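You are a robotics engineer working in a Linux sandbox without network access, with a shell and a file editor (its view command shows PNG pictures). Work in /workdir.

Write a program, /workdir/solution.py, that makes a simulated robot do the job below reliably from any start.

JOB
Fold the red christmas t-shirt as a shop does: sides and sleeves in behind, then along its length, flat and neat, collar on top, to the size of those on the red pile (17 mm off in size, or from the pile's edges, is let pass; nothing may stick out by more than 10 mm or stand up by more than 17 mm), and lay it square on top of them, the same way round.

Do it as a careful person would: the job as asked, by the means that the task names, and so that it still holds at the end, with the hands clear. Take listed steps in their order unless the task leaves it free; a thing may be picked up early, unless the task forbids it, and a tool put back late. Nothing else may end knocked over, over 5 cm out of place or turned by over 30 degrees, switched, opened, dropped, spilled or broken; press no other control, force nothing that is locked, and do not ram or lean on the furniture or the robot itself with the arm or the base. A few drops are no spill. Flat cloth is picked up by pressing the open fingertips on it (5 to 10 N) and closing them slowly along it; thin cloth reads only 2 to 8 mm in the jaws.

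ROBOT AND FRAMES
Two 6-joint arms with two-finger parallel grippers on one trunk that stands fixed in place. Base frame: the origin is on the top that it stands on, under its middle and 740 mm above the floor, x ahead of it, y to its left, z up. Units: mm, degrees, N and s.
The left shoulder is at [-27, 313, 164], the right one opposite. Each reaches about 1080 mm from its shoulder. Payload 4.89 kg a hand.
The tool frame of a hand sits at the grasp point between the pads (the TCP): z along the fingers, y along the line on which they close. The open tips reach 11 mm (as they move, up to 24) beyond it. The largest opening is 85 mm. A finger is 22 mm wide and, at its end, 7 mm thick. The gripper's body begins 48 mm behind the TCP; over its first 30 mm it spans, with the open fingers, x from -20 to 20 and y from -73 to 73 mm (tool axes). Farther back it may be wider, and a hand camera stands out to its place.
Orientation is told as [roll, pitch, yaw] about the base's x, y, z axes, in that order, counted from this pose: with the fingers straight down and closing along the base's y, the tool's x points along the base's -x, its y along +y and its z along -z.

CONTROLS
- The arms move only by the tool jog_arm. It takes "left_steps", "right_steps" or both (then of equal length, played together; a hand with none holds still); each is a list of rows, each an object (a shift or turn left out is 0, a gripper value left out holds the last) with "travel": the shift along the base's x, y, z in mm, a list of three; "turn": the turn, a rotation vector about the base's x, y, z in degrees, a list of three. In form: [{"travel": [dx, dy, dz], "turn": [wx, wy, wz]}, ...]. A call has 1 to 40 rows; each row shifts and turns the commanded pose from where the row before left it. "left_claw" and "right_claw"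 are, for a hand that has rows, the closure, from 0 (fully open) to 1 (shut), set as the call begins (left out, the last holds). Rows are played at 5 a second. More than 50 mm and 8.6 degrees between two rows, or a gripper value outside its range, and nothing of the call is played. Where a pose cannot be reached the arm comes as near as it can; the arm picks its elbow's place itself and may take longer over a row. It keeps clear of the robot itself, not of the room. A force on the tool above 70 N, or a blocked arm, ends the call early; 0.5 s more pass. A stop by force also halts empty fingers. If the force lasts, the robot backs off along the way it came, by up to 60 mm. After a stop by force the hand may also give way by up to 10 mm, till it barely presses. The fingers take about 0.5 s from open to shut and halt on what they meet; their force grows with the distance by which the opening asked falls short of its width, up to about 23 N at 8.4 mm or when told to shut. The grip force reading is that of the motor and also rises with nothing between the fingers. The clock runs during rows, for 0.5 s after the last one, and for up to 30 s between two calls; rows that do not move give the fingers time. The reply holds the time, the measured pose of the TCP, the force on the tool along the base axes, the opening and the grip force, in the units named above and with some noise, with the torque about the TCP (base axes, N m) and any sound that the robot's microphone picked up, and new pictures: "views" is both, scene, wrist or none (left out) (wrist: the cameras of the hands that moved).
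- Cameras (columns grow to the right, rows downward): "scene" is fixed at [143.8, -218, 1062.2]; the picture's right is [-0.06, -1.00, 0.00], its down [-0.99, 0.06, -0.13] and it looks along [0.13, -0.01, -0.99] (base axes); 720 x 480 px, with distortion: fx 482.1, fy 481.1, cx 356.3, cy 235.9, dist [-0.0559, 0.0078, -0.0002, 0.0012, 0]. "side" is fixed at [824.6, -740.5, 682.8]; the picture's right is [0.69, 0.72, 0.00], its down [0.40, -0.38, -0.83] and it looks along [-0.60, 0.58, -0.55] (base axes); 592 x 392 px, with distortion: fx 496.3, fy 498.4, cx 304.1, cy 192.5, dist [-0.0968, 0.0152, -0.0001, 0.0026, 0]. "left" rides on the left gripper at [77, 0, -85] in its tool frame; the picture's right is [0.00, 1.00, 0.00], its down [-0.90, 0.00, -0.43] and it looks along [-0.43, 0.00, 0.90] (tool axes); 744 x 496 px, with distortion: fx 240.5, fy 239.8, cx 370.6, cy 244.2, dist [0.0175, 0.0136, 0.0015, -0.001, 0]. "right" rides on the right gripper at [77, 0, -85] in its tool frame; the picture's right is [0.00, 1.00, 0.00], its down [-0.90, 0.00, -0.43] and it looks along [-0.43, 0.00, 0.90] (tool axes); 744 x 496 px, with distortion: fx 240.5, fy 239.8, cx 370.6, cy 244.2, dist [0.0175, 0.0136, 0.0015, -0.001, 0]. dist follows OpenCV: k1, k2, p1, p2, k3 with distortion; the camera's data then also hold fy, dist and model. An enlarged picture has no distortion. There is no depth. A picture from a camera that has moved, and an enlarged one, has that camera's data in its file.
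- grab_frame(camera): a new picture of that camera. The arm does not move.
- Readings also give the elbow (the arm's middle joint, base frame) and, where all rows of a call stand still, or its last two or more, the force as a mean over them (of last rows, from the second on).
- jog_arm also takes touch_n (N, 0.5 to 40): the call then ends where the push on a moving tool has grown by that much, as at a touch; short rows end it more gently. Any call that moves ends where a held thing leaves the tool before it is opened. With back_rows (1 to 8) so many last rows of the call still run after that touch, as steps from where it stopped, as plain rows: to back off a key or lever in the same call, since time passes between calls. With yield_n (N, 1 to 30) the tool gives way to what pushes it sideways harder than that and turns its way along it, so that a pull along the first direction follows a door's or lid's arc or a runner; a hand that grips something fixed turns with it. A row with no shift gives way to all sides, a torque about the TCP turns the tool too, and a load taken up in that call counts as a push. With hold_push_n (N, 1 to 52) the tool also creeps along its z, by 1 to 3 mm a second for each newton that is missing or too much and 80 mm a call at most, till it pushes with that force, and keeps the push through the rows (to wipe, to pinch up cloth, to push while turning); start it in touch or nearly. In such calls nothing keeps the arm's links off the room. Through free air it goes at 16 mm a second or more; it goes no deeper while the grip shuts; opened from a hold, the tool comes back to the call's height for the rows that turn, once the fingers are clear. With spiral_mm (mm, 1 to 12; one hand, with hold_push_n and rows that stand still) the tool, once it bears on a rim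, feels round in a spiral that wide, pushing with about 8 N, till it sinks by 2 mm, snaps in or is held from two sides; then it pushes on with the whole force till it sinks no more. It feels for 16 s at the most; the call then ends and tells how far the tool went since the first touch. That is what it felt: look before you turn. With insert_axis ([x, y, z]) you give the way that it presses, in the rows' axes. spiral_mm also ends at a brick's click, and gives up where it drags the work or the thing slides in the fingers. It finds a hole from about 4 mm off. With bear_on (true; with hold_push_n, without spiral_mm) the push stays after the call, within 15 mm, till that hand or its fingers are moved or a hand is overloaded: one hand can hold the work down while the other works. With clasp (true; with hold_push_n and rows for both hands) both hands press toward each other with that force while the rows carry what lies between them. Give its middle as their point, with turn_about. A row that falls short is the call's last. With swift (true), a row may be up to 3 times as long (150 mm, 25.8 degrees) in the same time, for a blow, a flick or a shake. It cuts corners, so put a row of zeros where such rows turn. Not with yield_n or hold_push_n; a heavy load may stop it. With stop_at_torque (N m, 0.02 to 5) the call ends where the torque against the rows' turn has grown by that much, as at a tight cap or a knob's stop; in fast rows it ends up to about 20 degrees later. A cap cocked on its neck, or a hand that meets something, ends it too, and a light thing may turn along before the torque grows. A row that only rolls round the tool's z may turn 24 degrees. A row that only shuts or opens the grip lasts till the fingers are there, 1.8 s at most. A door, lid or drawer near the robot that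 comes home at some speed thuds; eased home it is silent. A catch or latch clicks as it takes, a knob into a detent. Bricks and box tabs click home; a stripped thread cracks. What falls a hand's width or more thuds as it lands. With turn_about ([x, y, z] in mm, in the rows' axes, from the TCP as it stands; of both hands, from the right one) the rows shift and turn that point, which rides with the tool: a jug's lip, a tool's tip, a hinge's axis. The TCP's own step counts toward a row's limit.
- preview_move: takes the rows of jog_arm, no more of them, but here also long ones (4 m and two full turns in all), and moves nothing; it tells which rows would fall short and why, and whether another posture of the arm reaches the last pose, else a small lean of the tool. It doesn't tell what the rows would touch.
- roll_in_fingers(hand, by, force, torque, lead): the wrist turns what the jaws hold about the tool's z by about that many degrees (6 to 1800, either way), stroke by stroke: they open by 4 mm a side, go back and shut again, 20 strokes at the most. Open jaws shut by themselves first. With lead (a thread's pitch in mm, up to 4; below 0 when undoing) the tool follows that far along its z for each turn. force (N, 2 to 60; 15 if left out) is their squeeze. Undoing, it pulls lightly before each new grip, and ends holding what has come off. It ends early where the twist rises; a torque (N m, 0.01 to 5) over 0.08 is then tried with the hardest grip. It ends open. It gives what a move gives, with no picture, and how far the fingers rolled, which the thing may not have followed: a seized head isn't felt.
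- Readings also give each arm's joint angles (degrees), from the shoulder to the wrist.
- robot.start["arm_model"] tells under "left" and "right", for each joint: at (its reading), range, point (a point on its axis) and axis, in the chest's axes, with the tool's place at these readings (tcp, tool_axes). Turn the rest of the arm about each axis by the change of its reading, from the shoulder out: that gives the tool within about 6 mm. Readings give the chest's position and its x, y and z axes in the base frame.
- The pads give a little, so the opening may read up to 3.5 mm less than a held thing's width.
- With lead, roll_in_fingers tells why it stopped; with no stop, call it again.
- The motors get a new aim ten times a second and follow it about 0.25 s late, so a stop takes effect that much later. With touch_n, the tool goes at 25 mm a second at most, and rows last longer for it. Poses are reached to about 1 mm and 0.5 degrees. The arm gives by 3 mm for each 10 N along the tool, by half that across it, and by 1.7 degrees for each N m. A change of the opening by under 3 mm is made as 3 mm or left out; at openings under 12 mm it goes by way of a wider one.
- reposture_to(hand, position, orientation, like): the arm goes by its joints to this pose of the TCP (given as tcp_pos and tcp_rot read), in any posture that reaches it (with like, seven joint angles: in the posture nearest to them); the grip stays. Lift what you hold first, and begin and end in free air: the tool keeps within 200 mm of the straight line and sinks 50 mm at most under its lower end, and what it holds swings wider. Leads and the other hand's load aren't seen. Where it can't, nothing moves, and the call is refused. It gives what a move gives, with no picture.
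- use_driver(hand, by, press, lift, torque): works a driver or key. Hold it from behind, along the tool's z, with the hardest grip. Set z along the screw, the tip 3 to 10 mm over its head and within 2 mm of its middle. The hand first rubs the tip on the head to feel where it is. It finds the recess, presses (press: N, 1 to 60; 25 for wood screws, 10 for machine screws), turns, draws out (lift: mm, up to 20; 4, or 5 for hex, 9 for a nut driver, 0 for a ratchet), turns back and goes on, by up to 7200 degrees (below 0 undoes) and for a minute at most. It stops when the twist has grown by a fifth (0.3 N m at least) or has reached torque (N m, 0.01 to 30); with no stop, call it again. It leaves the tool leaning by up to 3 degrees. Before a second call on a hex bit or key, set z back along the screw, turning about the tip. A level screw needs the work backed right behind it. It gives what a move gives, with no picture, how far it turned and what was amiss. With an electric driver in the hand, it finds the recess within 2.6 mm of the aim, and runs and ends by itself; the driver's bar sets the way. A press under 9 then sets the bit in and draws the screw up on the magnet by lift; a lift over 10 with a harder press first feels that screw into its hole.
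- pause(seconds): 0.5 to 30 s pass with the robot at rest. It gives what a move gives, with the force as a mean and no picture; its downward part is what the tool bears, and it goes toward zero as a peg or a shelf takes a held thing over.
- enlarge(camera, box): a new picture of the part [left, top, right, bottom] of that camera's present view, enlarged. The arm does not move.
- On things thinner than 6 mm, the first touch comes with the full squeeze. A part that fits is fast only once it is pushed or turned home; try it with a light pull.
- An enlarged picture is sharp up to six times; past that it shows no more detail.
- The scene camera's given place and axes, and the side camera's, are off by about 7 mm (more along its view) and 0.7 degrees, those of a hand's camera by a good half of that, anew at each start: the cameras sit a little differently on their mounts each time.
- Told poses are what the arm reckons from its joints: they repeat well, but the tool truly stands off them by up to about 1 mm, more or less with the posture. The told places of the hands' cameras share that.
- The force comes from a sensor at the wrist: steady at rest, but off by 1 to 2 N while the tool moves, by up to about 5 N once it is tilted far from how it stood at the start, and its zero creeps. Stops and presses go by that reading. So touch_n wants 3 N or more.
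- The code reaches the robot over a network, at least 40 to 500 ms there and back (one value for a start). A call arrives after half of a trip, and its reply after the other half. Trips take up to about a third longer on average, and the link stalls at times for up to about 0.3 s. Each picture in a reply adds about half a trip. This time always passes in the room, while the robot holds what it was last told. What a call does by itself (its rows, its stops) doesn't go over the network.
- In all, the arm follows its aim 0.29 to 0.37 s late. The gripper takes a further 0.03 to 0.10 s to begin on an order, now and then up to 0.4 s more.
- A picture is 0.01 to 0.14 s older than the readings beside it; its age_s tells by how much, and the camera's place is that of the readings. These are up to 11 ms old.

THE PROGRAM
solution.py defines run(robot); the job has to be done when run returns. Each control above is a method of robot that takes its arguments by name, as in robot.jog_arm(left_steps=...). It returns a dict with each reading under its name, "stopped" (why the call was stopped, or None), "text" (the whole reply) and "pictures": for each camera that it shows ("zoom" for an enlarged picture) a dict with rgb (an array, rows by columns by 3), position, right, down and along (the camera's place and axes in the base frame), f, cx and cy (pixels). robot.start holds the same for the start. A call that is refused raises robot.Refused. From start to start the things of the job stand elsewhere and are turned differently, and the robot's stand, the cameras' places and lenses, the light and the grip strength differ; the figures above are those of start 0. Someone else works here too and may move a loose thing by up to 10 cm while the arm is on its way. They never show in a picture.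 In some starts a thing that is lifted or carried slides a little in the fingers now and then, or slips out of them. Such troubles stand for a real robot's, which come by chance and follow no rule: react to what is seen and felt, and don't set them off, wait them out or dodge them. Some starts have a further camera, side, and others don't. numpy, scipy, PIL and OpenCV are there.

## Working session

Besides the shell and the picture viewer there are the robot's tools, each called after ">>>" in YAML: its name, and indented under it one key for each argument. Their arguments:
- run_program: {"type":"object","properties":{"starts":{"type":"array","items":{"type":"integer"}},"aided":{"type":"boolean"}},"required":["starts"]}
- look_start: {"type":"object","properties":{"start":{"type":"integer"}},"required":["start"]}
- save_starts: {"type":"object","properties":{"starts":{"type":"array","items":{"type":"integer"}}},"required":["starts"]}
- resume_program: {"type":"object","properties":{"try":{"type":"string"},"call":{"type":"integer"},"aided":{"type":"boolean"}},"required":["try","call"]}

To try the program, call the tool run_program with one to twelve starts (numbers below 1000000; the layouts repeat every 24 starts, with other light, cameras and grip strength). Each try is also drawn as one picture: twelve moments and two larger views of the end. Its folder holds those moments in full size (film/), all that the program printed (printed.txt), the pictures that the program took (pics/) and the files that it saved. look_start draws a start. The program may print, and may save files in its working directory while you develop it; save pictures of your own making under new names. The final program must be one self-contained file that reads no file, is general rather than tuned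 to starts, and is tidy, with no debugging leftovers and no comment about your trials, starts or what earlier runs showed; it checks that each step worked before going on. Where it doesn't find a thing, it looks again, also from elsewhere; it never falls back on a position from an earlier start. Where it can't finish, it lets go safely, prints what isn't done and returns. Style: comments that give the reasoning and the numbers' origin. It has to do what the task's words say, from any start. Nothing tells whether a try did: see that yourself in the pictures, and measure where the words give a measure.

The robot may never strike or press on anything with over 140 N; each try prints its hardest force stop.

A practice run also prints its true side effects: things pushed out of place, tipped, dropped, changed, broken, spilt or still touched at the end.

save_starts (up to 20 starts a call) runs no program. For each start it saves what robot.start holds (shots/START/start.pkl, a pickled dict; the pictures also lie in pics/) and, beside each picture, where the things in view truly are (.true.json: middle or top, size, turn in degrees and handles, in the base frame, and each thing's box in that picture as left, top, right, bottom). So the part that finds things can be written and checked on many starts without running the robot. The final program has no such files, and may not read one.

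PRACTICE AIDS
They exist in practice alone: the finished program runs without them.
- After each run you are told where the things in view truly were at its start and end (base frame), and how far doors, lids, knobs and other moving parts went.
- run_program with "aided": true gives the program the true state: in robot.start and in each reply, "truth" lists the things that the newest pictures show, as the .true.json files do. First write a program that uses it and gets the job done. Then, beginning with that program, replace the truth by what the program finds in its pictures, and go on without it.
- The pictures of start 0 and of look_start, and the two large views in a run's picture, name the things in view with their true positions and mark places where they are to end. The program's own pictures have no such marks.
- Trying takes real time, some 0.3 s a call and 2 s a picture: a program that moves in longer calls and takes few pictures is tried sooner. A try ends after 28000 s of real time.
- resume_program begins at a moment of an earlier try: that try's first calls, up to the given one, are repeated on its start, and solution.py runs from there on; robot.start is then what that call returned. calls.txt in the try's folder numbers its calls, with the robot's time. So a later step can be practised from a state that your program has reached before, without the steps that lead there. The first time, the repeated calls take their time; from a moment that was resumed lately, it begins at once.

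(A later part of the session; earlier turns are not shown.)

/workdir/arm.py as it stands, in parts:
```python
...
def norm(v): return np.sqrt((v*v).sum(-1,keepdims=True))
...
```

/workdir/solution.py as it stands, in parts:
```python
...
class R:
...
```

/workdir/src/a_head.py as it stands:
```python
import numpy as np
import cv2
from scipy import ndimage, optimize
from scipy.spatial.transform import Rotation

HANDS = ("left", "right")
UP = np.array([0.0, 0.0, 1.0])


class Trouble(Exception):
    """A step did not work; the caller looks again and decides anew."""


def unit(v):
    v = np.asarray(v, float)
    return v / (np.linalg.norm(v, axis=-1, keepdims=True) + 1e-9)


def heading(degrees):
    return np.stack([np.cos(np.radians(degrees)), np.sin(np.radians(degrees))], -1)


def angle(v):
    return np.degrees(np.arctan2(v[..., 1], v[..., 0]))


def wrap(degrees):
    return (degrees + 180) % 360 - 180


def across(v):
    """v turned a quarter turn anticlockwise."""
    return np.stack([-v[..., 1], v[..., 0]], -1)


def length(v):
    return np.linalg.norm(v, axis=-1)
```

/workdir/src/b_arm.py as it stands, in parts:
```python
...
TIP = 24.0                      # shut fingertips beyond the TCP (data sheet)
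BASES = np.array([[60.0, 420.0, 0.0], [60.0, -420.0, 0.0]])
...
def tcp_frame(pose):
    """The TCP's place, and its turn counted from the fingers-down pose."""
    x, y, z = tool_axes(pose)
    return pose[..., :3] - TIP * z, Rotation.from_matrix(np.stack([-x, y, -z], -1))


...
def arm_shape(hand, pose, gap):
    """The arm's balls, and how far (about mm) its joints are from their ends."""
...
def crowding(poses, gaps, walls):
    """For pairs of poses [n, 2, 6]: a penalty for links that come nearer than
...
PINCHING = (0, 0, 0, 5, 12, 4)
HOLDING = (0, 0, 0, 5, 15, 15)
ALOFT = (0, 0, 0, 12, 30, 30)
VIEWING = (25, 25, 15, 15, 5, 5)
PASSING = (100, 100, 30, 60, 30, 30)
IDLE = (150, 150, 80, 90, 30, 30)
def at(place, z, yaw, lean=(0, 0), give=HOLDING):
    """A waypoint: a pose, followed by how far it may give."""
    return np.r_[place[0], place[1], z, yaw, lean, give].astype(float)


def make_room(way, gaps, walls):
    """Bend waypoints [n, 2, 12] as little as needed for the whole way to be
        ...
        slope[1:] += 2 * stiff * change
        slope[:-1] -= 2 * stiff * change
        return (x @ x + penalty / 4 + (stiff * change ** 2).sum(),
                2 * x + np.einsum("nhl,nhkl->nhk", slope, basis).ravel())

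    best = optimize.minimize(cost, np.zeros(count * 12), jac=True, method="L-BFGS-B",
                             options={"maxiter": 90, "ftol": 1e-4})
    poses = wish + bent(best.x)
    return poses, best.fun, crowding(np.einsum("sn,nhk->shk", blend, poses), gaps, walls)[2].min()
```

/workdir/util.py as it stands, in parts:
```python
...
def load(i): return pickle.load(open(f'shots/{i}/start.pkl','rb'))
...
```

```bash
cd /workdir/src && cat > c_move.py <<'E'

# ---------------------------------------------------------------------------
# Moving the arms
# ---------------------------------------------------------------------------

OPEN = 85.0                     # the largest opening
CLEAR = 90.0                    # fingertips this high pass over any heap of one shirt


def parked(hand, yaw=0.0):
    """Out of the way: ahead of the arm's own base and above all cloth."""
    return at((390, BASES[hand, 1]), 260, yaw, give=IDLE)


class Arms:
    """Both arms, with the poses and openings that were last asked of them."""

    def __init__(self, robot):
        self.robot, self.reply = robot, robot.start
        self.poses, self.gaps, self.holding, self.walls = np.zeros((2, 6)), [OPEN, OPEN], [], []
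        self.read_back()

    def reading(self, hand, name):
        return np.asarray(self.reply[HANDS[hand] + "_" + name], float)

    def read_back(self):
        """Take the measured poses for the commanded ones."""
        for hand in (0, 1):
            turn = Rotation.from_euler("xyz", self.reading(hand, "tcp_rot"), degrees=True)
            back = turn.apply(UP)
            lean = unit(back[:2]) * np.degrees(np.arccos(min(back[2], 1)))
            yaw = (Rotation.from_rotvec([*across(lean), 0], degrees=True).inv() * turn).as_rotvec(degrees=True)[2]
            yaw = self.poses[hand, 3] + wrap(yaw - self.poses[hand, 3])
            self.poses[hand] = np.r_[self.reading(hand, "tcp_pos") - TIP * back, yaw, lean]

    def here(self, hand, shift=(0, 0, 0), give=HOLDING):
        return np.r_[self.poses[hand] + np.r_[shift, 0, 0, 0], give]

    def plan(self, tracks):
        """A free way from here through {hand: waypoints}; a hand without a
        track steps aside if it is empty and in the way."""
        count = len(next(iter(tracks.values())))
        way = []
        for hand in (0, 1):
            aside = HOLDING if hand in self.holding or self.poses[hand, 2] < CLEAR - 5 else (150, 150, 0, 90, 30, 30)
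            way.append([self.here(hand, give=np.zeros(6))]
                       + list(tracks.get(hand, [self.here(hand, give=aside)] * count)))
        return make_room(np.stack(way, 1), self.gaps, self.walls)

    def jog(self, rows, gaps=(), **options):
        for hand in dict(gaps):
            self.gaps[hand] = gaps[hand]
        for hand in rows:
            options[HANDS[hand] + "_steps"] = rows[hand]
            options[HANDS[hand] + "_claw"] = 1 - self.gaps[hand] / OPEN
        self.reply = self.robot.jog_arm(**options)
        trace_reply(self)  # DEV

    def play(self, poses, step=45, gaps=(), **options):
        """Go through pairs of poses, by at most `step` mm a row."""
        rows, frames = [[], []], [tcp_frame(p) for p in self.poses]
        for start, end in zip([self.poses] + list(poses), poses):
            change = end - start
            turn = np.abs(change[:, 3]) + length(change[:, 4:])
            count = int(np.ceil(max((length(change[:, :3]) + 0.45 * turn).max() / step, turn.max() / 8)))
            for k in range(1, count + 1):
                for hand in (0, 1):
                    place, rot = tcp_frame(start[hand] + change[hand] * k / count)
                    rows[hand].append({"travel": (place - frames[hand][0]).tolist(),
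                                       "turn": (rot * frames[hand][1].inv()).as_rotvec(degrees=True).tolist()})
                    frames[hand] = place, rot
        for hand in (0, 1):
            rows[hand] += [{}] * options.get("rest", not rows[hand])
        options.pop("rest", None)
        self.poses = poses[-1].copy()
        for k in range(0, len(rows[0]), 40):
            self.jog({hand: rows[hand][k:k + 40] for hand in (0, 1)}, gaps, **options)
            if self.reply["stopped"] or "out of reach" in self.reply["text"]:
                self.read_back()
                if "touch_n" in options and self.reply["stopped"]:
                    return
                raise Trouble("a move ended early: %s" % (self.reply["stopped"] or "out of reach"))

    def move(self, tracks, **options):
        poses, _, room = self.plan(tracks)
        if room < 0:
            raise Trouble("there is no free way")
        self.play(poses[1:], **options)

    def shift(self, shifts, **options):
        """Short straight moves: {hand: [dx, dy, dz]}."""
        self.move({hand: [self.here(hand, shift)] for hand, shift in shifts.items()}, **options)

    def travel(self, goals, **options):
        """Empty hands go up, over and to {hand: waypoint}; where that way is
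        barred, they go by their parking places."""
        rise = {h: self.here(h, (0, 0, max(0, CLEAR - self.poses[h, 2])), ALOFT) for h in goals}
        tries = []
        for detour in (0, 1, 2):
            tracks = {}
            for h, goal in goals.items():
                via = [np.r_[rise[h][:6] + (goal - rise[h])[:6] * t, PASSING] for t in (1 / 3, 2 / 3)]
                for point in via:
                    point[2], point[8] = max(point[2], CLEAR + 20) + 120 * (detour == 1), 0
                    if detour == 2:
                        point[:3] = parked(h)[:3]
                tracks[h] = [rise[h], *via, goal]
            poses, cost, room = self.plan(tracks)
            if room >= 0:
                tries.append((cost, detour, poses))
                if cost < 15:
                    break
        if not tries:
            raise Trouble("there is no free way")
        self.play(min(tries)[2][1:], **options)

    def choose(self, tracks, gap, hands=None):
        """Share out one or two tracks among the hands. The jaws close the same
        way at yaws half a turn apart, so those are tried too. Gives
        (cost, {hand: poses}, hands) of the least strained choice, or None."""
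        best = None
        for order in hands or ([(0, 1), (1, 0)] if len(tracks) == 2 else [(0,), (1,)]):
            turned = []
            for hand, track in zip(order, tracks):
                track = np.array(track)
                options = [track + np.eye(12)[3] * 180 * k for k in range(-3, 4)]
                turned.append([t for t in options if arm_shape(hand, t[:, :6], gap)[1][:, 2].min() > -20])
            for picks in ([(a, b) for a in turned[0] for b in turned[1]] if len(order) == 2 else zip(turned[0])):
                way = [np.tile(self.here(h) if h in self.holding else parked(h), (len(picks[0]), 1)) for h in (0, 1)]
                for hand, track in zip(order, picks):
                    way[hand] = track
                poses, cost, room = make_room(np.stack(way, 1), [gap, gap], self.walls)
                cost += sum(abs(poses[0, h, 3] - self.poses[h, 3]) for h in order) / 200
                if room >= 4 and (best is None or cost < best[0]):
                    best = cost, poses, order
        return best

    def pinch(self, choice, gap, surface=0.0):
        """Press the open fingertips on the cloth at the choice's first poses, and shut them."""
        _, poses, hands = choice
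        goals = {h: np.r_[poses[0, h, :2], CLEAR, poses[0, h, 3:], ALOFT] for h in hands}
        for other in {0, 1} - set(hands) - set(self.holding):
            goals[other] = np.r_[poses[0, other], IDLE]
        self.travel(goals, gaps={h: gap for h in hands})

        def down_to(z):
            target = self.poses.copy()
            for h in hands:
                # A leaning fingertip (22 mm wide) touches with its corner, and
                # open fingers are shorter than shut ones by about gap^2 / 900.
                lean = np.radians(poses[0, h, 4:])
                sideways = abs(lean @ heading(poses[0, h, 3]))
                lengthways = abs(lean @ heading(poses[0, h, 3] + 90))
                target[h] = poses[0, h]
                target[h, 2] = z + surface + 11 * sideways + (gap / 2 + 5) * lengthways - gap ** 2 / 900
            return target

        self.play([down_to(30), down_to(8), down_to(1)])
        for _ in range(3):
            # The arm gives 0.3 mm a newton; 5 to 10 N are wanted.
            missing = {h: 6.5 - self.reading(h, "wrist_force")[2] for h in hands}
            if max(missing.values()) < 3.5:
                break
            target = self.poses.copy()
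            for h in hands:
                target[h, 2] -= 0.3 * missing[h]
            self.play([target])
        target = self.poses.copy()
        target[list(hands), 2] += gap ** 2 / 900
        self.play([target], gaps={h: 0.0 for h in hands}, rest=1)
        self.holding += list(hands)

    def release(self, hands, gap=25.0):
        self.play([self.poses], gaps={h: gap for h in hands})
        self.holding = [h for h in self.holding if h not in hands]

E
cat > dev.py <<'E'
import os, time, traceback, pickle
START=int(os.getcwd().split('start')[-1]) if 'start' in os.getcwd() else 0
LAY=START%24; VAR=START//24
def log(*a):
    with open('log.txt','a') as f: print(*[np.round(x,1).tolist() if isinstance(x,(np.ndarray,float)) else x for x in a],file=f)
def trace_reply(s):
    l=s.reply; I=lambda v:str([int(round(x)) for x in v]).replace(' ','')
    names=[f.name for f in traceback.extract_stack()[-6:-2] if f.name not in ('play','move','jog','run','job','shift')]
    log('  ','/'.join(names[-2:]),l['time_s'],*[f"| {I(s.poses[k])} F{I(l[h+'_wrist_force'])} {l[h+'_finger_gap']}/{l[h+'_grip_force']:.0f}" for k,h in enumerate(HANDS)],'top',l['truth'][0].get('top_z') if l.get('truth') else '')
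    ex=[x for x in l['text'].split('\n') if not x.startswith(('left_','right_','chest','time_s','left joints','right joints','stops so','picture'))]
    if ex: log('    !',str(ex)[:260])
    if l.get('truth'):
        t=l['truth'][0]; log('    T',t.get('own_corners'),t.get('neck'),t.get('lies_open'),t.get('top_z'))
E
cd .. && cat > e10.py <<'E'
def proj(p,X):
    X=np.asarray(X,float)-p['position']
    z=X@p['along']; z=np.where(z<1,1,z); x=X@p['right']/z; y=X@p['down']/z
    k1,k2,p1,p2,k3=p.get('dist',np.zeros(5)); r2=np.minimum(x*x+y*y,6); d=1+k1*r2+k2*r2*r2+k3*r2**3
    xd=x*d+2*p1*x*y+p2*(r2+2*x*x); yd=y*d+p1*(r2+2*y*y)+2*p2*x*y
    return np.stack([p['f']*xd+p['cx'],p.get('fy',p['f'])*yd+p['cy']],-1)
S=1.5; X1,Y1=700,700
GX,GY=np.meshgrid(np.arange(X1,-200,-S),np.arange(Y1,-700,-S),indexing='ij')
def ortho(p,z=0):
    uv=proj(p,np.stack([GX,GY,np.full_like(GX,z)],-1)).astype(np.float32)
    return cv2.remap(p['rgb'],uv[...,0],uv[...,1],cv2.INTER_LINEAR)
def redmask(im):
    f=cv2.GaussianBlur(im.astype(np.float32),(0,0),1); r,g,b=f[...,0],f[...,1],f[...,2]
    return (r-np.maximum(g,b))/(r+8)>.3
PILES={0:(128,219,116),1:(194,184,114),6:(308,364,91),7:(218,152,65),8:(145,-207,-95),13:(176,-175,-72),16:(267,-276,-99),20:(264,-224,-70),19:(297,217,88),14:(251,-272,-74),23:(264,-119,-109)}
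PC=np.array(PILES.get(LAY,(0,0,0))[:2],float); CP=heading(PILES.get(LAY,(0,0,0))[2]+90.)
def blob(p,near,z=3,name=None,cut=True,half=200):
    im=ortho(p,z); m=ndimage.binary_fill_holes(ndimage.binary_opening(redmask(im)))
    if cut:
        pts=np.array([[*(PC+CP*a*125+across(CP)*b*107),zz] for a in(-1,1) for b in (-1,1) for zz in (0,44)]); c=p['position']
        g=c+(pts-c)*((z-c[2])/(pts[:,2]-c[2]))[:,None]; k=np.zeros(m.shape,np.uint8)
        cv2.fillConvexPoly(k,cv2.convexHull(np.stack([(Y1-g[:,1])/S,(X1-g[:,0])/S],-1).astype(np.int32)),1); m&=k==0; m=ndimage.binary_opening(m,iterations=4)
    lab,n=ndimage.label(m); d=np.hypot(GX-near[0],GY-near[1]); d[~m]=1e9; m=lab==lab.flat[d.argmin()]
    c=max(cv2.findContours(m.astype(np.uint8),0,1)[0],key=len)[:,0]
    C=np.stack([X1-c[:,1]*S,Y1-c[:,0]*S],-1)
    if name:
        cx,cy=((c.min(0)+c.max(0))/2).astype(int)+250; im=np.pad(im,((250,250),(250,250),(0,0)))
        cv2.imwrite(name+'.png',im[cy-half:cy+half,cx-half:cx+half,::-1])
    return C
def rect(C,hint):
    (c,sz,a)=cv2.minAreaRect(C.astype(np.float32)); e=max((heading(a+k*90.) for k in range(4)),key=lambda v:v@hint); n=across(e)
    return np.array(c),e,np.array((np.ptp(C@e),np.ptp(C@n)))
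def zoom(A,c,half=220,name=None,cam='side'):
    p=A.robot.start['pictures'].get(cam)
    if p is None: return
    X=np.array([*c,20])[:3]-p['position']; z=X@p['along']
    u=p['cx']+p['f']*(X@p['right'])/z; v=p['cy']+p['f']*(X@p['down'])/z; d=half*p['f']/z; H,W=p['rgb'].shape[:2]
    try:
        q=A.robot.enlarge(camera=cam,box=[int(max(0,u-d)),int(max(0,v-d*.67)),int(min(W,u+d)),int(min(H,v+d*.67))])
        if name: cv2.imwrite(name+'.png',q['pictures']['zoom']['rgb'][:,:,::-1])
    except Exception as e: log('zoom',str(e)[:100])
def look(A,c,z=330,hand=None):
    if hand is None: hand=int(c[1]<0)
    G={hand:at((min(c[0]+z*.35,WALL-130),c[1]),z,0,(15,0),VIEWING)}
    if 1-hand not in A.holding: G[1-hand]=parked(1-hand,np.clip(A.poses[1-hand,3],-100,100))
    A.travel(G,gaps={hand:OPEN},rest=1); A.read_back()
    return A.robot.grab_frame(camera=HANDS[hand])['pictures'][HANDS[hand]]
def T(A): return np.array(A.reply['truth'][0]['own_corners'])[:,:2]
def top(A): return A.reply['truth'][0]['top_z']
FAMA=LAY in (0,1,2,3,4,6,7,12,19,21); SG=-1 if FAMA else 1
WALL={16:655,20:665,8:640,13:545}.get(LAY,2000 if FAMA else 560)
EDGE=450 if FAMA else WALL
def must(c):
    if c is None: raise Trouble('no choice')
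    log('choice',float(c[0]),c[2]); return c
def follow(A,c,a=1,b=None,**k):
    P=c[1][a:b].copy()
    for h in {0,1}-set(c[2]): P[:,h]=c[1][a:b,h]
    A.play(P,**k)
def tips(A):
    t=A.robot.start['truth'][0]
    c=np.array(t['centre'][:2]); n=np.array(t['neck'][:2])
    a=np.arctan2(*(n-c)[::-1])-np.arctan2(113,21)
    M=np.array([[np.cos(a),-np.sin(a)],[np.sin(a),np.cos(a)]])
    return c+M@(np.array([300,14])-[227,110]),np.degrees(a)
def stretch(A,most,rise=0):
    d=unit(A.poses[0,:2]-A.poses[1,:2]); k=(most-length(A.poses[0,:2]-A.poses[1,:2]))/2
    A.shift({0:(*(d*k),0),1:(*(-d*k),0)},step=8,touch_n=3)
    A.read_back(); s=length(A.poses[0,:2]-A.poses[1,:2]); log('span',float(s)); return s
def unfold(A):
    p2,ya=tips(A); b=max(SG*(PC+CP*i*120+across(CP)*j*100)[1] for i in (-1,1) for j in (-1,1)); log('b',float(b))
    c=must(A.choose([[at(p2,0,ya+90,give=PINCHING),at(p2,120,ya+90,give=ALOFT)]],45,[(1,)])); A.pinch(c,45,2)
    y0=SG*(b+100) if not FAMA else -120; x0=min(380,EDGE-110); yw=90 if A.poses[1,3]>0 else -90
    A.move({1:[A.here(1,(0,0,130),ALOFT)]+[at((x0,y0+dy),z,yw,give=ALOFT) for dy,z in ((0,540),(0,490),(-50,430),(-150,340),(-250,300))]})
    p=look(A,(x0-40,y0+40),280,0); C=blob(p,(x0,y0-50),name='a0'); C=C[C[:,1]>y0-120]
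    k=C[C[:,1].argmax()]; log('tail',k,T(A)); d=unit(C[length(C-k)<50].mean(0)-k)
    c=must(A.choose([[at(k+d*12,0,angle(d)+90,give=PINCHING)]],40,[(0,)])); A.pinch(c,40)
    yc=SG*(b+215); ys=[np.round(A.poses[h,3]/180-.5)*180+90 for h in (0,1)]; xs=min(EDGE-100,400)
    A.move({h:[A.here(h,(0,0,100*(1-h)),ALOFT),at((xs,yc+(210,-210)[h]),380,ys[h],give=ALOFT)] for h in (0,1)})
    s=stretch(A,520)/2-6; xh=min(EDGE-50,430)
    A.move({h:[at((xh+dx,yc+(1,-1)[h]*(s-k)),z,ys[h],give=ALOFT) for dx,z,k in ((min(50,WALL-60-xh),360,0),(min(40,WALL-60-xh),310,0),(-90,220,0),(-190,100,0),(-235,30,35))] for h in (0,1)})
    A.release([0,1])
    return b
def hem_lay(A,b,along_u,drag):
    C=T(A); e=unit(C[1]-C[0]); n=across(e); n*=np.sign(n@(C[2:].mean(0)-C[0]))
    op=30; g=[C[0]+e*10+n*7,C[1]-e*10+n*7] if along_u else [C[0]+e*12+n*10,C[1]-e*12+n*10]
    yaw=angle(e)+90*along_u
    H=np.array([300 if FAMA else min(320,WALL-230),SG*(b+35)]); xe=min(370,WALL-200); a=unit(np.array([xe,H[1]+SG*450])-H)
    rot=wrap(angle(-a)-angle(n)); log('rot',float(rot)); M=lambda v,t:v*np.cos(np.radians(t))+across(v)*np.sin(np.radians(t))
    mid=(g[0]+g[1])/2; top_=H+a*(410+drag); tr=[]
    for k in (0,1):
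        o=unit(g[k]-mid); f=M(o,rot)*143
        tr.append([at(g[k],0,yaw,give=PINCHING),at(mid+n*60+o*135,150,yaw,give=ALOFT),at((mid+n*100+top_)/2+M(o,rot/2)*135,450,yaw+rot/2,give=ALOFT),at(top_+f*.94,440,yaw+rot,give=ALOFT),at(H+f,8,yaw+rot)])
    c=must(A.choose(tr,op)); A.pinch(c,op); follow(A,c,1,4)
    s=stretch(A,330)/2-3; zoom(A,(*top_,250),330,'b0')
    tr={}
    for h in (0,1):
        f=unit(A.poses[h,:2]-A.poses[1-h,:2])*s; y=A.poses[h,3]
        tr[h]=[at(H+a*d+f,z,c[1][-1,h,3],give=ALOFT if z>50 else HOLDING) for d,z in ((410+drag,395),(310+drag*.5,340),(170,190),(50,50),(0,8))]
    A.move(tr,step=35); A.release([0,1]); log('laid',top(A),T(A))
    return H
def side_fold(A,near,sleeve_at,wipe,xc=None):
    C=T(A); H=C[:2].mean(0); e=unit(C[1]-C[0]); a=across(e); a*=np.sign(a[1]*SG); n=across(a); n*=np.sign(n[0])*(-1 if near else 1)
    hem=C[:2][(C[:2]@n).argmax()]; tip=C[2:][(C[2:]@n).argmax()]; op=30; hw=length(C[1]-C[0])/2
    u,v=((236,101),(213,136))[sleeve_at]; sl=tip+n*(u-247)-a*(v-95)
    if sl[0]>EDGE-25: k=sl[0]-EDGE+25; sl=sl-n*k; u-=k
    g=[hem-n*10+a*9,sl]; U=[hw-10-op/2,u-op/2]; V=[411,v]; yaw=angle(n)+90
    H1,a1,n1=H+n*(op/2+4),a,n
    if xc: a1=np.array([0.,SG]); n1=np.array([-1.,0]); H1=np.array([xc,H[1]])
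    y1=yaw+wrap(angle(n1)-angle(n)); uf=92; tr=[]
    for k in (0,1):
        L=U[k]-uf; pt=lambda u:H1+n1*u+a1*(420-V[k]); hz=min(.8*L,75)
        tr.append([at(g[k],0,yaw,give=PINCHING),at(g[k],18,yaw),at(pt(U[k]),18,y1),at(pt(uf+.5*L),10+.7*hz,y1),at(pt(uf-.1*L),10+hz,y1),at(pt(uf-.7*L),10+.5*hz,y1),at(pt(uf-L),9,y1)])
    c=must(A.choose(tr,op)); A.pinch(c,op); follow(A,c,step=25); A.release([0,1],30)
    if wipe: A.shift({h:(*(-n1*35),-2) for h in (0,1)},step=12)
def job(A):
    A.walls=[(np.array([1.,0,0]),WALL),(np.array([0,SG,0.]),690.)]+[(np.array([-1.,0,0]),240.)]*FAMA
    along_u,sleeve_at,wipe,drag,pick=VARS[START]
    b=unfold(A); blob(look(A,(320,SG*(b+215))),(330,SG*(b+215)),name='a1')
    H=hem_lay(A,b,along_u,drag); mid=H+[0,SG*210]
    blob(look(A,mid,380),mid,name='b1')
    side_fold(A,True,sleeve_at,wipe,255 if FAMA else None); blob(look(A,mid),mid,name='c0'); log('fold1',top(A))
    side_fold(A,False,sleeve_at,wipe); B=blob(look(A,mid-[40,0],280),mid,name='c1'); zoom(A,mid,250,'c2')
    c,e,sz=rect(B,np.array([0,-SG])); log('strip',c,e,sz,top(A)); n=across(e); op=34
    hem=c+e*sz[0]/2; D=110; e1=np.array([0.,-SG]); hem1=np.array([290,hem[1]-SG*D]); F=hem1-e1*(sz[0]-224); L=sz[0]-224-12-op/2; tr=[]; yaw=angle(e)+90; y1=yaw+wrap(angle(e1)-angle(e))
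    for sg in (-1,1):
        o=across(e1)*sg*70
        tr.append([at(hem-e*12+n*sg*70,0,yaw,give=PINCHING),at(hem-e*20+n*sg*70,60,yaw),at(F+e1*(L-8)+o,60,y1),at(F+e1*L*.4+o,105,y1),at(F-e1*L*.3+o,105,y1),at(F-e1*L*.8+o,60,y1),at(F-e1*(L+2)+o,20,y1)])
    ch=must(A.choose(tr,op)); A.pinch(ch,op,2); follow(A,ch,step=30); A.release([0,1],30)
    if wipe: A.shift({h:(*(-e1*30),-2) for h in (0,1)},step=12)
    mid=F-e1*112; B=blob(look(A,mid,230),mid,z=8,name='d0',half=130); zoom(A,mid,180,'d1')
    c,e,sz=rect(B,e1); log('packet',c,e,sz,top(A)); n=across(e); rot=wrap(angle(CP)-angle(e)); M=lambda v,t:v*np.cos(np.radians(t))+across(v)*np.sin(np.radians(t))
    op=44; tr=[]; Lp=sz[0]-14-op/2+8 if pick else sz[0]-16
    for sg in (-1,1):
        o=n*sg*(68 if pick else sz[1]/2-16); g=c+e*(sz[0]/2-(14 if pick else 16)); yaw=angle(e)+90*pick; o1=o if pick else n*sg*(sz[1]/2-16-op/2+4)
        t=[at(g+o,0,yaw,give=PINCHING),at(g-e*20+o1,70,yaw),at(c+o1,200,yaw,give=ALOFT),at(c+o1,290,yaw,give=ALOFT),at((c+PC+CP*140)/2+M(o1,rot/2),290,yaw+rot/2,give=ALOFT)]
        t+=[at(PC+CP*(114-d)+M(o1,rot),44+z,yaw+rot,give=ALOFT if z>80 else HOLDING) for d,z in ((-25,Lp+25),(-25,Lp-12),(50,Lp-55),(Lp*.75,Lp*.33),(Lp,8))]
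        tr.append(t)
    ch=must(A.choose(tr,op)); A.pinch(ch,op,4); follow(A,ch,1,6,step=35,rest=2); zoom(A,(*(PC+CP*130),170),230,'e0'); follow(A,ch,6,step=25); A.release([0,1],30)
    B=blob(look(A,PC+[20,0],260),PC,z=50,name='e1',cut=False,half=130); zoom(A,PC,170,'e2'); log('final',*rect(B,CP),PC,top(A))
VARS={16:(1,0,1,60,1),40:(1,1,1,60,0),64:(0,0,0,60,1),88:(1,1,0,100,0),20:(1,0,0,60,1),8:(0,1,1,60,0),13:(1,0,1,40,1),0:(1,0,1,60,1),24:(1,1,0,60,0),6:(1,0,1,100,1),30:(0,1,1,100,0),19:(1,1,1,60,1)}
def run(robot):
    t0=time.time()
    try: job(Arms(robot))
    except Exception as e: log(traceback.format_exc()[-700:]); print('EXC',str(e)[:150])
    log('real',time.time()-t0)
E
cat src/a_head.py src/b_arm.py src/c_move.py src/dev.py e10.py > solution.py; python3 -c "import solution"
cat > fake.py <<'E'
"""kinematic stand-in for the robot, to catch coding errors before a run"""
import numpy as np, pickle, copy
from scipy.spatial.transform import Rotation as Rot
class Fake:
    class Refused(Exception): pass
    def __init__(s,k):
        s.start=pickle.load(open(f'/workdir/shots/{k}/start.pkl','rb')); s.st={a:copy.deepcopy(b) for a,b in s.start.items() if a!='pictures'}; s.st['text']=''
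    def jog_arm(s,**k):
        for h in ('left','right'):
            rows=k.get(h+'_steps')
            if rows is None: continue
            assert 1<=len(rows)<=40
            p=np.array(s.st[h+'_tcp_pos'],float); R=Rot.from_euler('xyz',s.st[h+'_tcp_rot'],degrees=True)
            for r in rows:
                t=np.array(r.get('travel',[0,0,0])); w=np.array(r.get('turn',[0,0,0])); assert np.linalg.norm(t)<=50 and np.linalg.norm(w)<=8.6,(t,w)
                p=p+t; R=Rot.from_rotvec(w,degrees=True)*R
            s.st[h+'_tcp_pos']=p.tolist(); s.st[h+'_tcp_rot']=R.as_euler('xyz',degrees=True).tolist(); s.st[h+'_wrist_force']=[0,0,7 if p[2]<40 else 0]
            if h+'_claw' in k: assert 0<=k[h+'_claw']<=1; s.st[h+'_finger_gap']=max(3,round(85*(1-k[h+'_claw']),1))
        s.st['time_s']=round(s.st['time_s']+len(rows)*.2+.7,1)
        return dict(s.st)
    def grab_frame(s,camera): return dict(s.st,pictures=s.start['pictures'])
    def enlarge(s,**k): raise Exception('no')
E
cat > t2.py <<'E'
import sys,os,json,numpy as np
from fake import Fake
k=int(sys.argv[1]); os.makedirs(f'/tmp/f_start{k}',exist_ok=True); src=open('solution.py').read(); os.chdir(f'/tmp/f_start{k}'); open('log.txt','w')
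exec(src); R=Fake(k%24); R.st['truth']=R.start['truth']=json.load(open(f'/workdir/shots/{k%24}/pics/000_scene.true.json'))['things']
b=max(SG*(PC+CP*i*120+across(CP)*j*100)[1] for i in (-1,1) for j in (-1,1)); yc=SG*(b+215); h=SG*(b+35); xc=300
box=lambda x0,x1,y0,y1:np.array([[x,y] for x in np.linspace(x0,x1,20) for y in np.linspace(y0,y1,20)],float)
seq=[np.zeros((4,2)),np.array([[430,yc-160],[430,yc+160],[200,yc+200],[200,yc-200.]])]+[np.array([[xc-165,h],[xc+165,h],[xc-247,h+SG*325],[xc+247,h+SG*325.]])]*2+[np.array([[90,h],[420,h],[8,h+SG*325],[500,h+SG*325.]])]
T=lambda A:seq.pop(0)
def blob(p,near,z=3,name=None,**k):
    if name=='a0': return box(near[0]-20,near[0]+20,near[1]-50,near[1]+50)
    if name=='c1': return box(180,370,h,h+SG*415)
    return box(near[0]-95,near[0]+95,near[1]-112,near[1]+112)
run(R); print(k,[l.strip()[:100] for l in open('log.txt') if not l.startswith(' ')], R.st['time_s'])
E
for k in 16 13 0; do python3 t2.py $k; done
```

```text
16 ['b -158.5', 'choice 0.3 (1,)', 'tail [360.0, -58.5] [[0.0, 0.0], [0.0, 0.0], [0.0, 0.0], [0.0, 0.0]]', 'choice 0.2 (0,)', 'span 520.0', 'rot 83.7', 'choice 3.2 (1, 0)', 'span 330.0', 'zoom no', 'laid 73.0 [[135.0, -123.5], [465.0, -123.5], [53.0, 201.5], [547.0, 201.5]]', 'choice 1.5 (1, 0)', 'fold1 73.0', 'choice 0.4 (1, 0)', 'zoom no', 'strip [275.0, 84.0] [-0.0, -1.0] [415.0, 190.0] 73.0', 'choice 1.7 (1, 0)', 'zoom no', 'packet [290.0, 69.5] [-0.0, -1.0] [224.0, 190.0] 73.0', 'choice 7.1 (1, 0)', 'zoom no', 'zoom no', 'final [267.0, -276.0] [1.0, -0.0] [190.0, 224.0] [267.0, -276.0] 73.0', 'real 6.4'] 130.1
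13 ['b -42.8', 'choice 0.4 (1,)', 'tail [360.0, 57.2] [[0.0, 0.0], [0.0, 0.0], [0.0, 0.0], [0.0, 0.0]]', 'choice 0.2 (0,)', 'span 520.0', 'rot 86.2', 'choice 7.0 (1, 0)', 'span 330.0', 'zoom no', 'laid 73.0 [[135.0, -7.8], [465.0, -7.8], [53.0, 317.2], [547.0, 317.2]]', 'choice 37.3 (1, 0)', 'fold1 73.0', 'choice 13.8 (1, 0)', 'zoom no', 'strip [275.0, 199.7] [-0.0, -1.0] [415.0, 190.0] 73.0', 'choice 1.1 (0, 1)', 'zoom no', 'packet [290.0, 185.2] [-0.0, -1.0] [224.0, 190.0] 73.0', 'choice 5.4 (1, 0)', 'zoom no', 'zoom no', 'final [176.0, -175.0] [1.0, -0.0] [190.0, 224.0] [176.0, -175.0] 73.0', 'real 5.7'] 132.5
EXC there is no free way
0 ['b -76.5', 'choice 0.4 (1,)', 'Traceback (most recent call last):', 'Trouble: there is no free way', '', 'real 0.1'] 0.0
```

```bash
cd /workdir && python3 - <<'E'
s=open('src/b_arm.py').read()
s=s.replace("""    return poses, best.fun, crowding(np.einsum("sn,nhk->shk", blend, poses), gaps, walls)[2].min()
""","""    room = crowding(np.einsum("sn,nhk->shk", blend, poses), gaps, walls)[2]
    if not way[0, :, 6:].any():     # from a tight place, any way that is no tighter will do
        room = room - min(room[0] - 1, 0)
    return poses, best.fun, room.min()
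""")
open('src/b_arm.py','w').write(s)
E
cat src/a_head.py src/b_arm.py src/c_move.py src/dev.py e10.py > solution.py; for k in 0 6 19 8; do python3 t2.py $k; done
```

```text
0 ['b -76.5', 'choice 0.4 (1,)', 'tail [320.0, -120.0] [[0.0, 0.0], [0.0, 0.0], [0.0, 0.0], [0.0, 0.0]]', 'choice 0.2 (0,)', 'span 520.0', 'rot -81.2', 'choice 10.2 (1, 0)', 'span 330.0', 'zoom no', 'laid 73.0 [[135.0, 41.5], [465.0, 41.5], [53.0, -283.5], [547.0, -283.5]]', 'choice 21.5 (0, 1)', 'fold1 73.0', 'choice 0.4 (0, 1)', 'zoom no', 'strip [275.0, -166.0] [0.0, 1.0] [415.0, 190.0] 73.0', 'choice 1.5 (0, 1)', 'zoom no', 'packet [290.0, -151.5] [0.0, 1.0] [224.0, 190.0] 73.0', 'choice 30.4 (0, 1)', 'zoom no', 'zoom no', 'final [128.0, 219.0] [-1.0, 0.0] [190.0, 224.0] [128.0, 219.0] 73.0', 'real 7.5'] 133.9
6 ['b -261.9', 'choice 0.5 (1,)', 'tail [320.0, -120.0] [[0.0, 0.0], [0.0, 0.0], [0.0, 0.0], [0.0, 0.0]]', 'choice 0.2 (0,)', 'span 520.0', 'rot -81.2', 'choice 2.7 (1, 0)', 'span 330.0', 'zoom no', 'laid 73.0 [[135.0, 226.9], [465.0, 226.9], [53.0, -98.1], [547.0, -98.1]]', 'choice 4.8 (0, 1)', 'fold1 73.0', 'choice 0.5 (0, 1)', 'zoom no', 'strip [275.0, 19.4] [0.0, 1.0] [415.0, 190.0] 73.0', 'choice 8.6 (1, 0)', 'zoom no', 'packet [290.0, 33.9] [0.0, 1.0] [224.0, 190.0] 73.0', 'choice 37.1 (1, 0)', 'zoom no', 'zoom no', 'final [308.0, 364.0] [-1.0, 0.0] [190.0, 224.0] [308.0, 364.0] 73.0', 'real 7.5'] 135.5
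19 ['b -112.9', 'choice 32.8 (1,)', 'tail [320.0, -120.0] [[0.0, 0.0], [0.0, 0.0], [0.0, 0.0], [0.0, 0.0]]', 'choice 0.2 (0,)', 'span 520.0', 'rot -81.2', 'choice 7.9 (1, 0)', 'span 330.0', 'zoom no', 'laid 73.0 [[135.0, 77.9], [465.0, 77.9], [53.0, -247.1], [547.0, -247.1]]', 'choice 5.2 (0, 1)', 'fold1 73.0', 'choice 0.4 (0, 1)', 'zoom no', 'strip [275.0, -129.6] [0.0, 1.0] [415.0, 190.0] 73.0', 'choice 2.0 (0, 1)', 'zoom no', 'packet [290.0, -115.1] [0.0, 1.0] [224.0, 190.0] 73.0', 'choice 9.6 (0, 1)', 'zoom no', 'zoom no', 'final [297.0, 217.0] [-1.0, 0.0] [190.0, 224.0] [297.0, 217.0] 73.0', 'real 7.0'] 127.5
8 ['b -96.9', 'choice 0.4 (1,)', 'tail [360.0, 3.1] [[0.0, 0.0], [0.0, 0.0], [0.0, 0.0], [0.0, 0.0]]', 'choice 0.2 (0,)', 'span 520.0', 'rot 83.7', 'choice 5.4 (1, 0)', 'span 330.0', 'zoom no', 'laid 73.0 [[135.0, -61.9], [465.0, -61.9], [53.0, 263.1], [547.0, 263.1]]', 'choice 3.7 (1, 0)', 'fold1 73.0', 'choice 0.4 (1, 0)', 'zoom no', 'strip [275.0, 145.6] [-0.0, -1.0] [415.0, 190.0] 73.0', 'choice 2.0 (0, 1)', 'zoom no', 'packet [290.0, 131.1] [-0.0, -1.0] [224.0, 190.0] 73.0', 'choice 13.3 (1, 0)', 'zoom no', 'zoom no', 'final [145.0, -207.0] [1.0, -0.0] [190.0, 224.0] [145.0, -207.0] 73.0', 'real 6.6'] 126.9
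```

>>> run_program:
  starts: [16,40,64,88,20,8,13,0,24,6,30,19]
  aided: true

```text
start 16: the program ran to its end; ended at 60 s after 25 calls; force stops 0; side effects: none; picture: runs/012_start16/film.png
truly, at the start (base frame, mm): red christmas t-shirt middle [257.0, 42.0, 26.0], its own corners (two of the hem, then the upper outer ends) [[276.0, 43.0, 1.0], [222.0, 82.0, 1.0], [187.0, 106.0, 5.0], [347.0, 2.0, 1.0]], the middle of its top edge [210.0, 147.0, 1.0], 24% lying open; folded red t-shirt middle [267.0, -276.0, 31.0], turned -99.0 degrees; folded red t-shirt middle [277.0, -279.0, 10.0], turned -101.0 degrees
truly, at the end (base frame, mm): red christmas t-shirt middle [364.0, -90.0, 16.0], its own corners (two of the hem, then the upper outer ends) [[426.0, -103.0, 33.0], [181.0, -98.0, 2.0], [195.0, -81.0, 22.0], [516.0, 45.0, 24.0]], the middle of its top edge [434.0, -149.0, 34.0], 29% lying open; folded red t-shirt middle [267.0, -276.0, 31.0], turned -99.0 degrees; folded red t-shirt middle [277.0, -279.0, 10.0], turned -101.0 degrees
EXC no choice

start 40: the program ran to its end; ended at 99 s after 37 calls; force stops 1, the hardest at 70 N; side effects: xmas tee is still touched; picture: runs/012_start40/film.png
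truly, at the start (base frame, mm): red christmas t-shirt middle [257.0, 42.0, 26.0], its own corners (two of the hem, then the upper outer ends) [[276.0, 43.0, 1.0], [222.0, 82.0, 1.0], [187.0, 106.0, 5.0], [347.0, 2.0, 1.0]], the middle of its top edge [210.0, 147.0, 1.0], 24% lying open
truly, at the end (base frame, mm): red christmas t-shirt middle [378.0, 130.0, 10.0], its own corners (two of the hem, then the upper outer ends) [[460.0, -63.0, 20.0], [353.0, -84.0, 1.0], [347.0, 243.0, 26.0], [500.0, 213.0, 1.0]], the middle of its top edge [283.0, 300.0, 2.0], 48% lying open; folded red t-shirt middle [277.0, -279.0, 10.0], turned -101.0 degrees; folded red t-shirt middle [267.0, -276.0, 31.0], turned -99.0 degrees
EXC a move ended early: stopped in row 10 (right hand): the force on the tool passed its limit at 70 N (the readings are from after the stop); the command

start 64: the program ran to its end; ended at 148 s after 64 calls; force stops 0; side effects: none; picture: runs/012_start64/film.png
truly, at the start (base frame, mm): red christmas t-shirt middle [257.0, 42.0, 26.0], its own corners (two of the hem, then the upper outer ends) [[276.0, 43.0, 1.0], [222.0, 82.0, 1.0], [187.0, 106.0, 5.0], [347.0, 2.0, 1.0]], the middle of its top edge [210.0, 147.0, 1.0], 24% lying open; folded red t-shirt middle [267.0, -276.0, 31.0], turned -99.0 degrees; folded red t-shirt middle [277.0, -279.0, 10.0], turned -101.0 degrees
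truly, at the end (base frame, mm): red christmas t-shirt middle [294.0, -261.0, 49.0], its own corners (two of the hem, then the upper outer ends) [[330.0, -236.0, 43.0], [275.0, -398.0, 2.0], [388.0, -312.0, 41.0], [385.0, -209.0, 14.0]], the middle of its top edge [425.0, -282.0, 18.0], 37% lying open; folded red t-shirt middle [267.0, -276.0, 31.0], turned -99.0 degrees; folded red t-shirt middle [277.0, -279.0, 10.0], turned -101.0 degrees

start 88: the program ran to its end; ended at 86 s after 30 calls; force stops 0; side effects: xmas tee is still touched; picture: runs/012_start88/film.png
truly, at the start (base frame, mm): red christmas t-shirt middle [257.0, 42.0, 26.0], its own corners (two of the hem, then the upper outer ends) [[276.0, 43.0, 1.0], [222.0, 82.0, 1.0], [187.0, 106.0, 5.0], [347.0, 2.0, 1.0]], the middle of its top edge [210.0, 147.0, 1.0], 24% lying open; folded red t-shirt middle [267.0, -276.0, 31.0], turned -99.0 degrees; folded red t-shirt middle [277.0, -279.0, 10.0], turned -101.0 degrees
truly, at the end (base frame, mm): red christmas t-shirt middle [317.0, 81.0, 9.0], its own corners (two of the hem, then the upper outer ends) [[426.0, -80.0, 10.0], [247.0, -115.0, 19.0], [200.0, 134.0, 9.0], [507.0, 142.0, 14.0]], the middle of its top edge [297.0, 284.0, 2.0], 56% lying open; folded red t-shirt middle [277.0, -279.0, 10.0], turned -101.0 degrees; folded red t-shirt middle [267.0, -276.0, 31.0], turned -99.0 degrees
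EXC a move ended early: stopped in row 16 (left hand): the held thing left the tool; the commanded pose is now the measured one

start 20: the program ran to its end; ended at 86 s after 36 calls; force stops 0; side effects: xmas tee is still touched; picture: runs/012_start20/film.png
truly, at the start (base frame, mm): red christmas t-shirt middle [243.0, 8.0, 26.0], its own corners (two of the hem, then the upper outer ends) [[260.0, 0.0, 1.0], [228.0, 59.0, 1.0], [208.0, 96.0, 5.0], [306.0, -68.0, 1.0]], the middle of its top edge [247.0, 123.0, 1.0], 24% lying open; folded red t-shirt middle [264.0, -224.0, 31.0], turned -70.0 degrees; folded red t-shirt middle [272.0, -215.0, 10.0], turned -72.0 degrees
truly, at the end (base frame, mm): red christmas t-shirt middle [396.0, 117.0, 6.0], its own corners (two of the hem, then the upper outer ends) [[460.0, -47.0, 29.0], [291.0, -41.0, 15.0], [448.0, 193.0, 9.0], [590.0, 141.0, 14.0]], the middle of its top edge [411.0, 314.0, 2.0], 63% lying open; folded red t-shirt middle [272.0, -215.0, 10.0], turned -72.0 degrees; folded red t-shirt middle [264.0, -224.0, 31.0], turned -70.0 degrees
EXC a move ended early: stopped in row 8 (left hand): the held thing left the tool; the commanded pose is now the measured one

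start 8: the program ran to its end; ended at 152 s after 65 calls; force stops 0; side effects: none; picture: runs/012_start8/film.png
truly, at the start (base frame, mm): red christmas t-shirt middle [227.0, 110.0, 26.0], its own corners (two of the hem, then the upper outer ends) [[243.0, 100.0, 1.0], [221.0, 163.0, 1.0], [206.0, 202.0, 5.0], [278.0, 25.0, 1.0]], the middle of its top edge [248.0, 223.0, 1.0], 24% lying open
truly, at the end (base frame, mm): red christmas t-shirt middle [132.0, -106.0, 37.0], its own corners (two of the hem, then the upper outer ends) [[112.0, -80.0, 1.0], [200.0, -163.0, 43.0], [307.0, -75.0, 7.0], [160.0, -104.0, 15.0]], the middle of its top edge [212.0, -31.0, 20.0], 29% lying open; folded red t-shirt middle [145.0, -207.0, 31.0], turned -95.0 degrees; folded red t-shirt middle [155.0, -209.0, 10.0], turned -98.0 degrees

start 13: the program ran to its end; ended at 65 s after 25 calls; force stops 0; side effects: none; picture: runs/012_start13/film.png
truly, at the start (base frame, mm): red christmas t-shirt middle [123.0, 162.0, 26.0], its own corners (two of the hem, then the upper outer ends) [[139.0, 152.0, 1.0], [116.0, 215.0, 1.0], [101.0, 254.0, 5.0], [175.0, 78.0, 1.0]], the middle of its top edge [143.0, 275.0, 1.0], 24% lying open; folded red t-shirt middle [176.0, -175.0, 31.0], turned -72.0 degrees; folded red t-shirt middle [185.0, -165.0, 10.0], turned -74.0 degrees
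truly, at the end (base frame, mm): red christmas t-shirt middle [336.0, 163.0, 5.0], its own corners (two of the hem, then the upper outer ends) [[474.0, -9.0, 18.0], [175.0, 8.0, 23.0], [204.0, 308.0, 16.0], [504.0, 243.0, 1.0]], the middle of its top edge [347.0, 361.0, 3.0], 84% lying open; folded red t-shirt middle [176.0, -175.0, 31.0], turned -72.0 degrees; folded red t-shirt middle [185.0, -165.0, 10.0], turned -74.0 degrees
EXC no choice

start 0: the program ran to its end; ended at 67 s after 26 calls; force stops 0; side effects: none; picture: runs/012_start0/film.png
truly, at the start (base frame, mm): red christmas t-shirt middle [228.0, -138.0, 26.0], its own corners (two of the hem, then the upper outer ends) [[211.0, -130.0, 1.0], [241.0, -189.0, 1.0], [260.0, -227.0, 5.0], [167.0, -60.0, 1.0]], the middle of its top edge [220.0, -252.0, 1.0], 24% lying open
truly, at the end (base frame, mm): red christmas t-shirt middle [260.0, -56.0, 9.0], its own corners (two of the hem, then the upper outer ends) [[464.0, -99.0, -4.0], [448.0, 51.0, 15.0], [207.0, -124.0, 27.0], [224.0, -241.0, 1.0]], the middle of its top edge [140.0, -100.0, 6.0], 57% lying open; folded red t-shirt middle [128.0, 219.0, 31.0], turned 116.0 degrees; folded red t-shirt middle [121.0, 214.0, 10.0], turned 114.0 degrees
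EXC no choice

start 24: the program ran to its end; ended at 67 s after 25 calls; force stops 0; side effects: none; picture: runs/012_start24/film.png
truly, at the start (base frame, mm): red christmas t-shirt middle [228.0, -138.0, 26.0], its own corners (two of the hem, then the upper outer ends) [[211.0, -130.0, 1.0], [241.0, -189.0, 1.0], [260.0, -227.0, 5.0], [167.0, -60.0, 1.0]], the middle of its top edge [220.0, -252.0, 1.0], 24% lying open
truly, at the end (base frame, mm): red christmas t-shirt middle [389.0, -58.0, -21.0], its own corners (two of the hem, then the upper outer ends) [[243.0, -197.0, 2.0], [167.0, -9.0, 2.0], [406.0, 18.0, 1.0], [458.0, -213.0, -139.0]], the middle of its top edge [467.0, 34.0, -124.0], 51% lying open; folded red t-shirt middle [128.0, 219.0, 31.0], turned 116.0 degrees; folded red t-shirt middle [121.0, 214.0, 10.0], turned 114.0 degrees
EXC no choice

start 6: the program ran to its end; ended at 65 s after 25 calls; force stops 0; side effects: none; picture: runs/012_start6/film.png
truly, at the start (base frame, mm): red christmas t-shirt middle [217.0, 20.0, 26.0], its own corners (two of the hem, then the upper outer ends) [[199.0, 26.0, 1.0], [234.0, -31.0, 1.0], [256.0, -66.0, 5.0], [149.0, 92.0, 1.0]], the middle of its top edge [219.0, -95.0, 1.0], 24% lying open; folded red t-shirt middle [308.0, 364.0, 31.0], turned 91.0 degrees; folded red t-shirt middle [298.0, 361.0, 10.0], turned 88.0 degrees
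truly, at the end (base frame, mm): red christmas t-shirt middle [419.0, 170.0, -36.0], its own corners (two of the hem, then the upper outer ends) [[423.0, 241.0, 23.0], [193.0, 200.0, 7.0], [420.0, 232.0, 1.0], [451.0, 37.0, -204.0]], the middle of its top edge [494.0, 262.0, -130.0], 30% lying open; folded red t-shirt middle [308.0, 364.0, 31.0], turned 91.0 degrees; folded red t-shirt middle [298.0, 361.0, 10.0], turned 88.0 degrees
EXC a move ended early: stopped in row 4 (left hand): the arm was blocked (upper arm on something outside); the commanded pose is now the measured one

start 30: the program ran to its end; ended at 58 s after 19 calls; force stops 0; side effects: xmas tee is still touched; picture: runs/012_start30/film.png
truly, at the start (base frame, mm): red christmas t-shirt middle [217.0, 20.0, 26.0], its own corners (two of the hem, then the upper outer ends) [[199.0, 26.0, 1.0], [234.0, -31.0, 1.0], [256.0, -66.0, 5.0], [149.0, 92.0, 1.0]], the middle of its top edge [219.0, -95.0, 1.0], 24% lying open; folded red t-shirt middle [308.0, 364.0, 31.0], turned 91.0 degrees; folded red t-shirt middle [298.0, 361.0, 10.0], turned 88.0 degrees
truly, at the end (base frame, mm): red christmas t-shirt middle [191.0, 14.0, 30.0], its own corners (two of the hem, then the upper outer ends) [[221.0, 29.0, 73.0], [123.0, 234.0, 102.0], [234.0, 48.0, 1.0], [177.0, -128.0, 37.0]], the middle of its top edge [305.0, -85.0, 2.0], 31% lying open; folded red t-shirt middle [298.0, 361.0, 10.0], turned 88.0 degrees; folded red t-shirt middle [308.0, 364.0, 31.0], turned 91.0 degrees
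EXC a move ended early: stopped in row 5 (left hand): the arm was blocked (upper arm on something outside); the commanded pose is now the measured one

start 19: the program ran to its end; ended at 79 s after 31 calls; force stops 0; side effects: xmas tee is still touched; picture: runs/012_start19/film.png
truly, at the start (base frame, mm): red christmas t-shirt middle [165.0, -84.0, 26.0], its own corners (two of the hem, then the upper outer ends) [[148.0, -74.0, 1.0], [172.0, -137.0, 1.0], [187.0, -176.0, 5.0], [112.0, 0.0, 1.0]], the middle of its top edge [146.0, -197.0, 1.0], 24% lying open; folded red t-shirt middle [297.0, 217.0, 31.0], turned 88.0 degrees; folded red t-shirt middle [287.0, 216.0, 10.0], turned 85.0 degrees
truly, at the end (base frame, mm): red christmas t-shirt middle [206.0, -177.0, 9.0], its own corners (two of the hem, then the upper outer ends) [[155.0, 54.0, 25.0], [322.0, -47.0, 16.0], [419.0, -263.0, 8.0], [52.0, -236.0, 1.0]], the middle of its top edge [202.0, -347.0, 2.0], 72% lying open; folded red t-shirt middle [287.0, 216.0, 10.0], turned 85.0 degrees; folded red t-shirt middle [297.0, 217.0, 31.0], turned 88.0 degrees
EXC a move ended early: stopped in row 10 (right hand): the arm was blocked (upper arm on something outside); the commanded pose is now the measured one
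```

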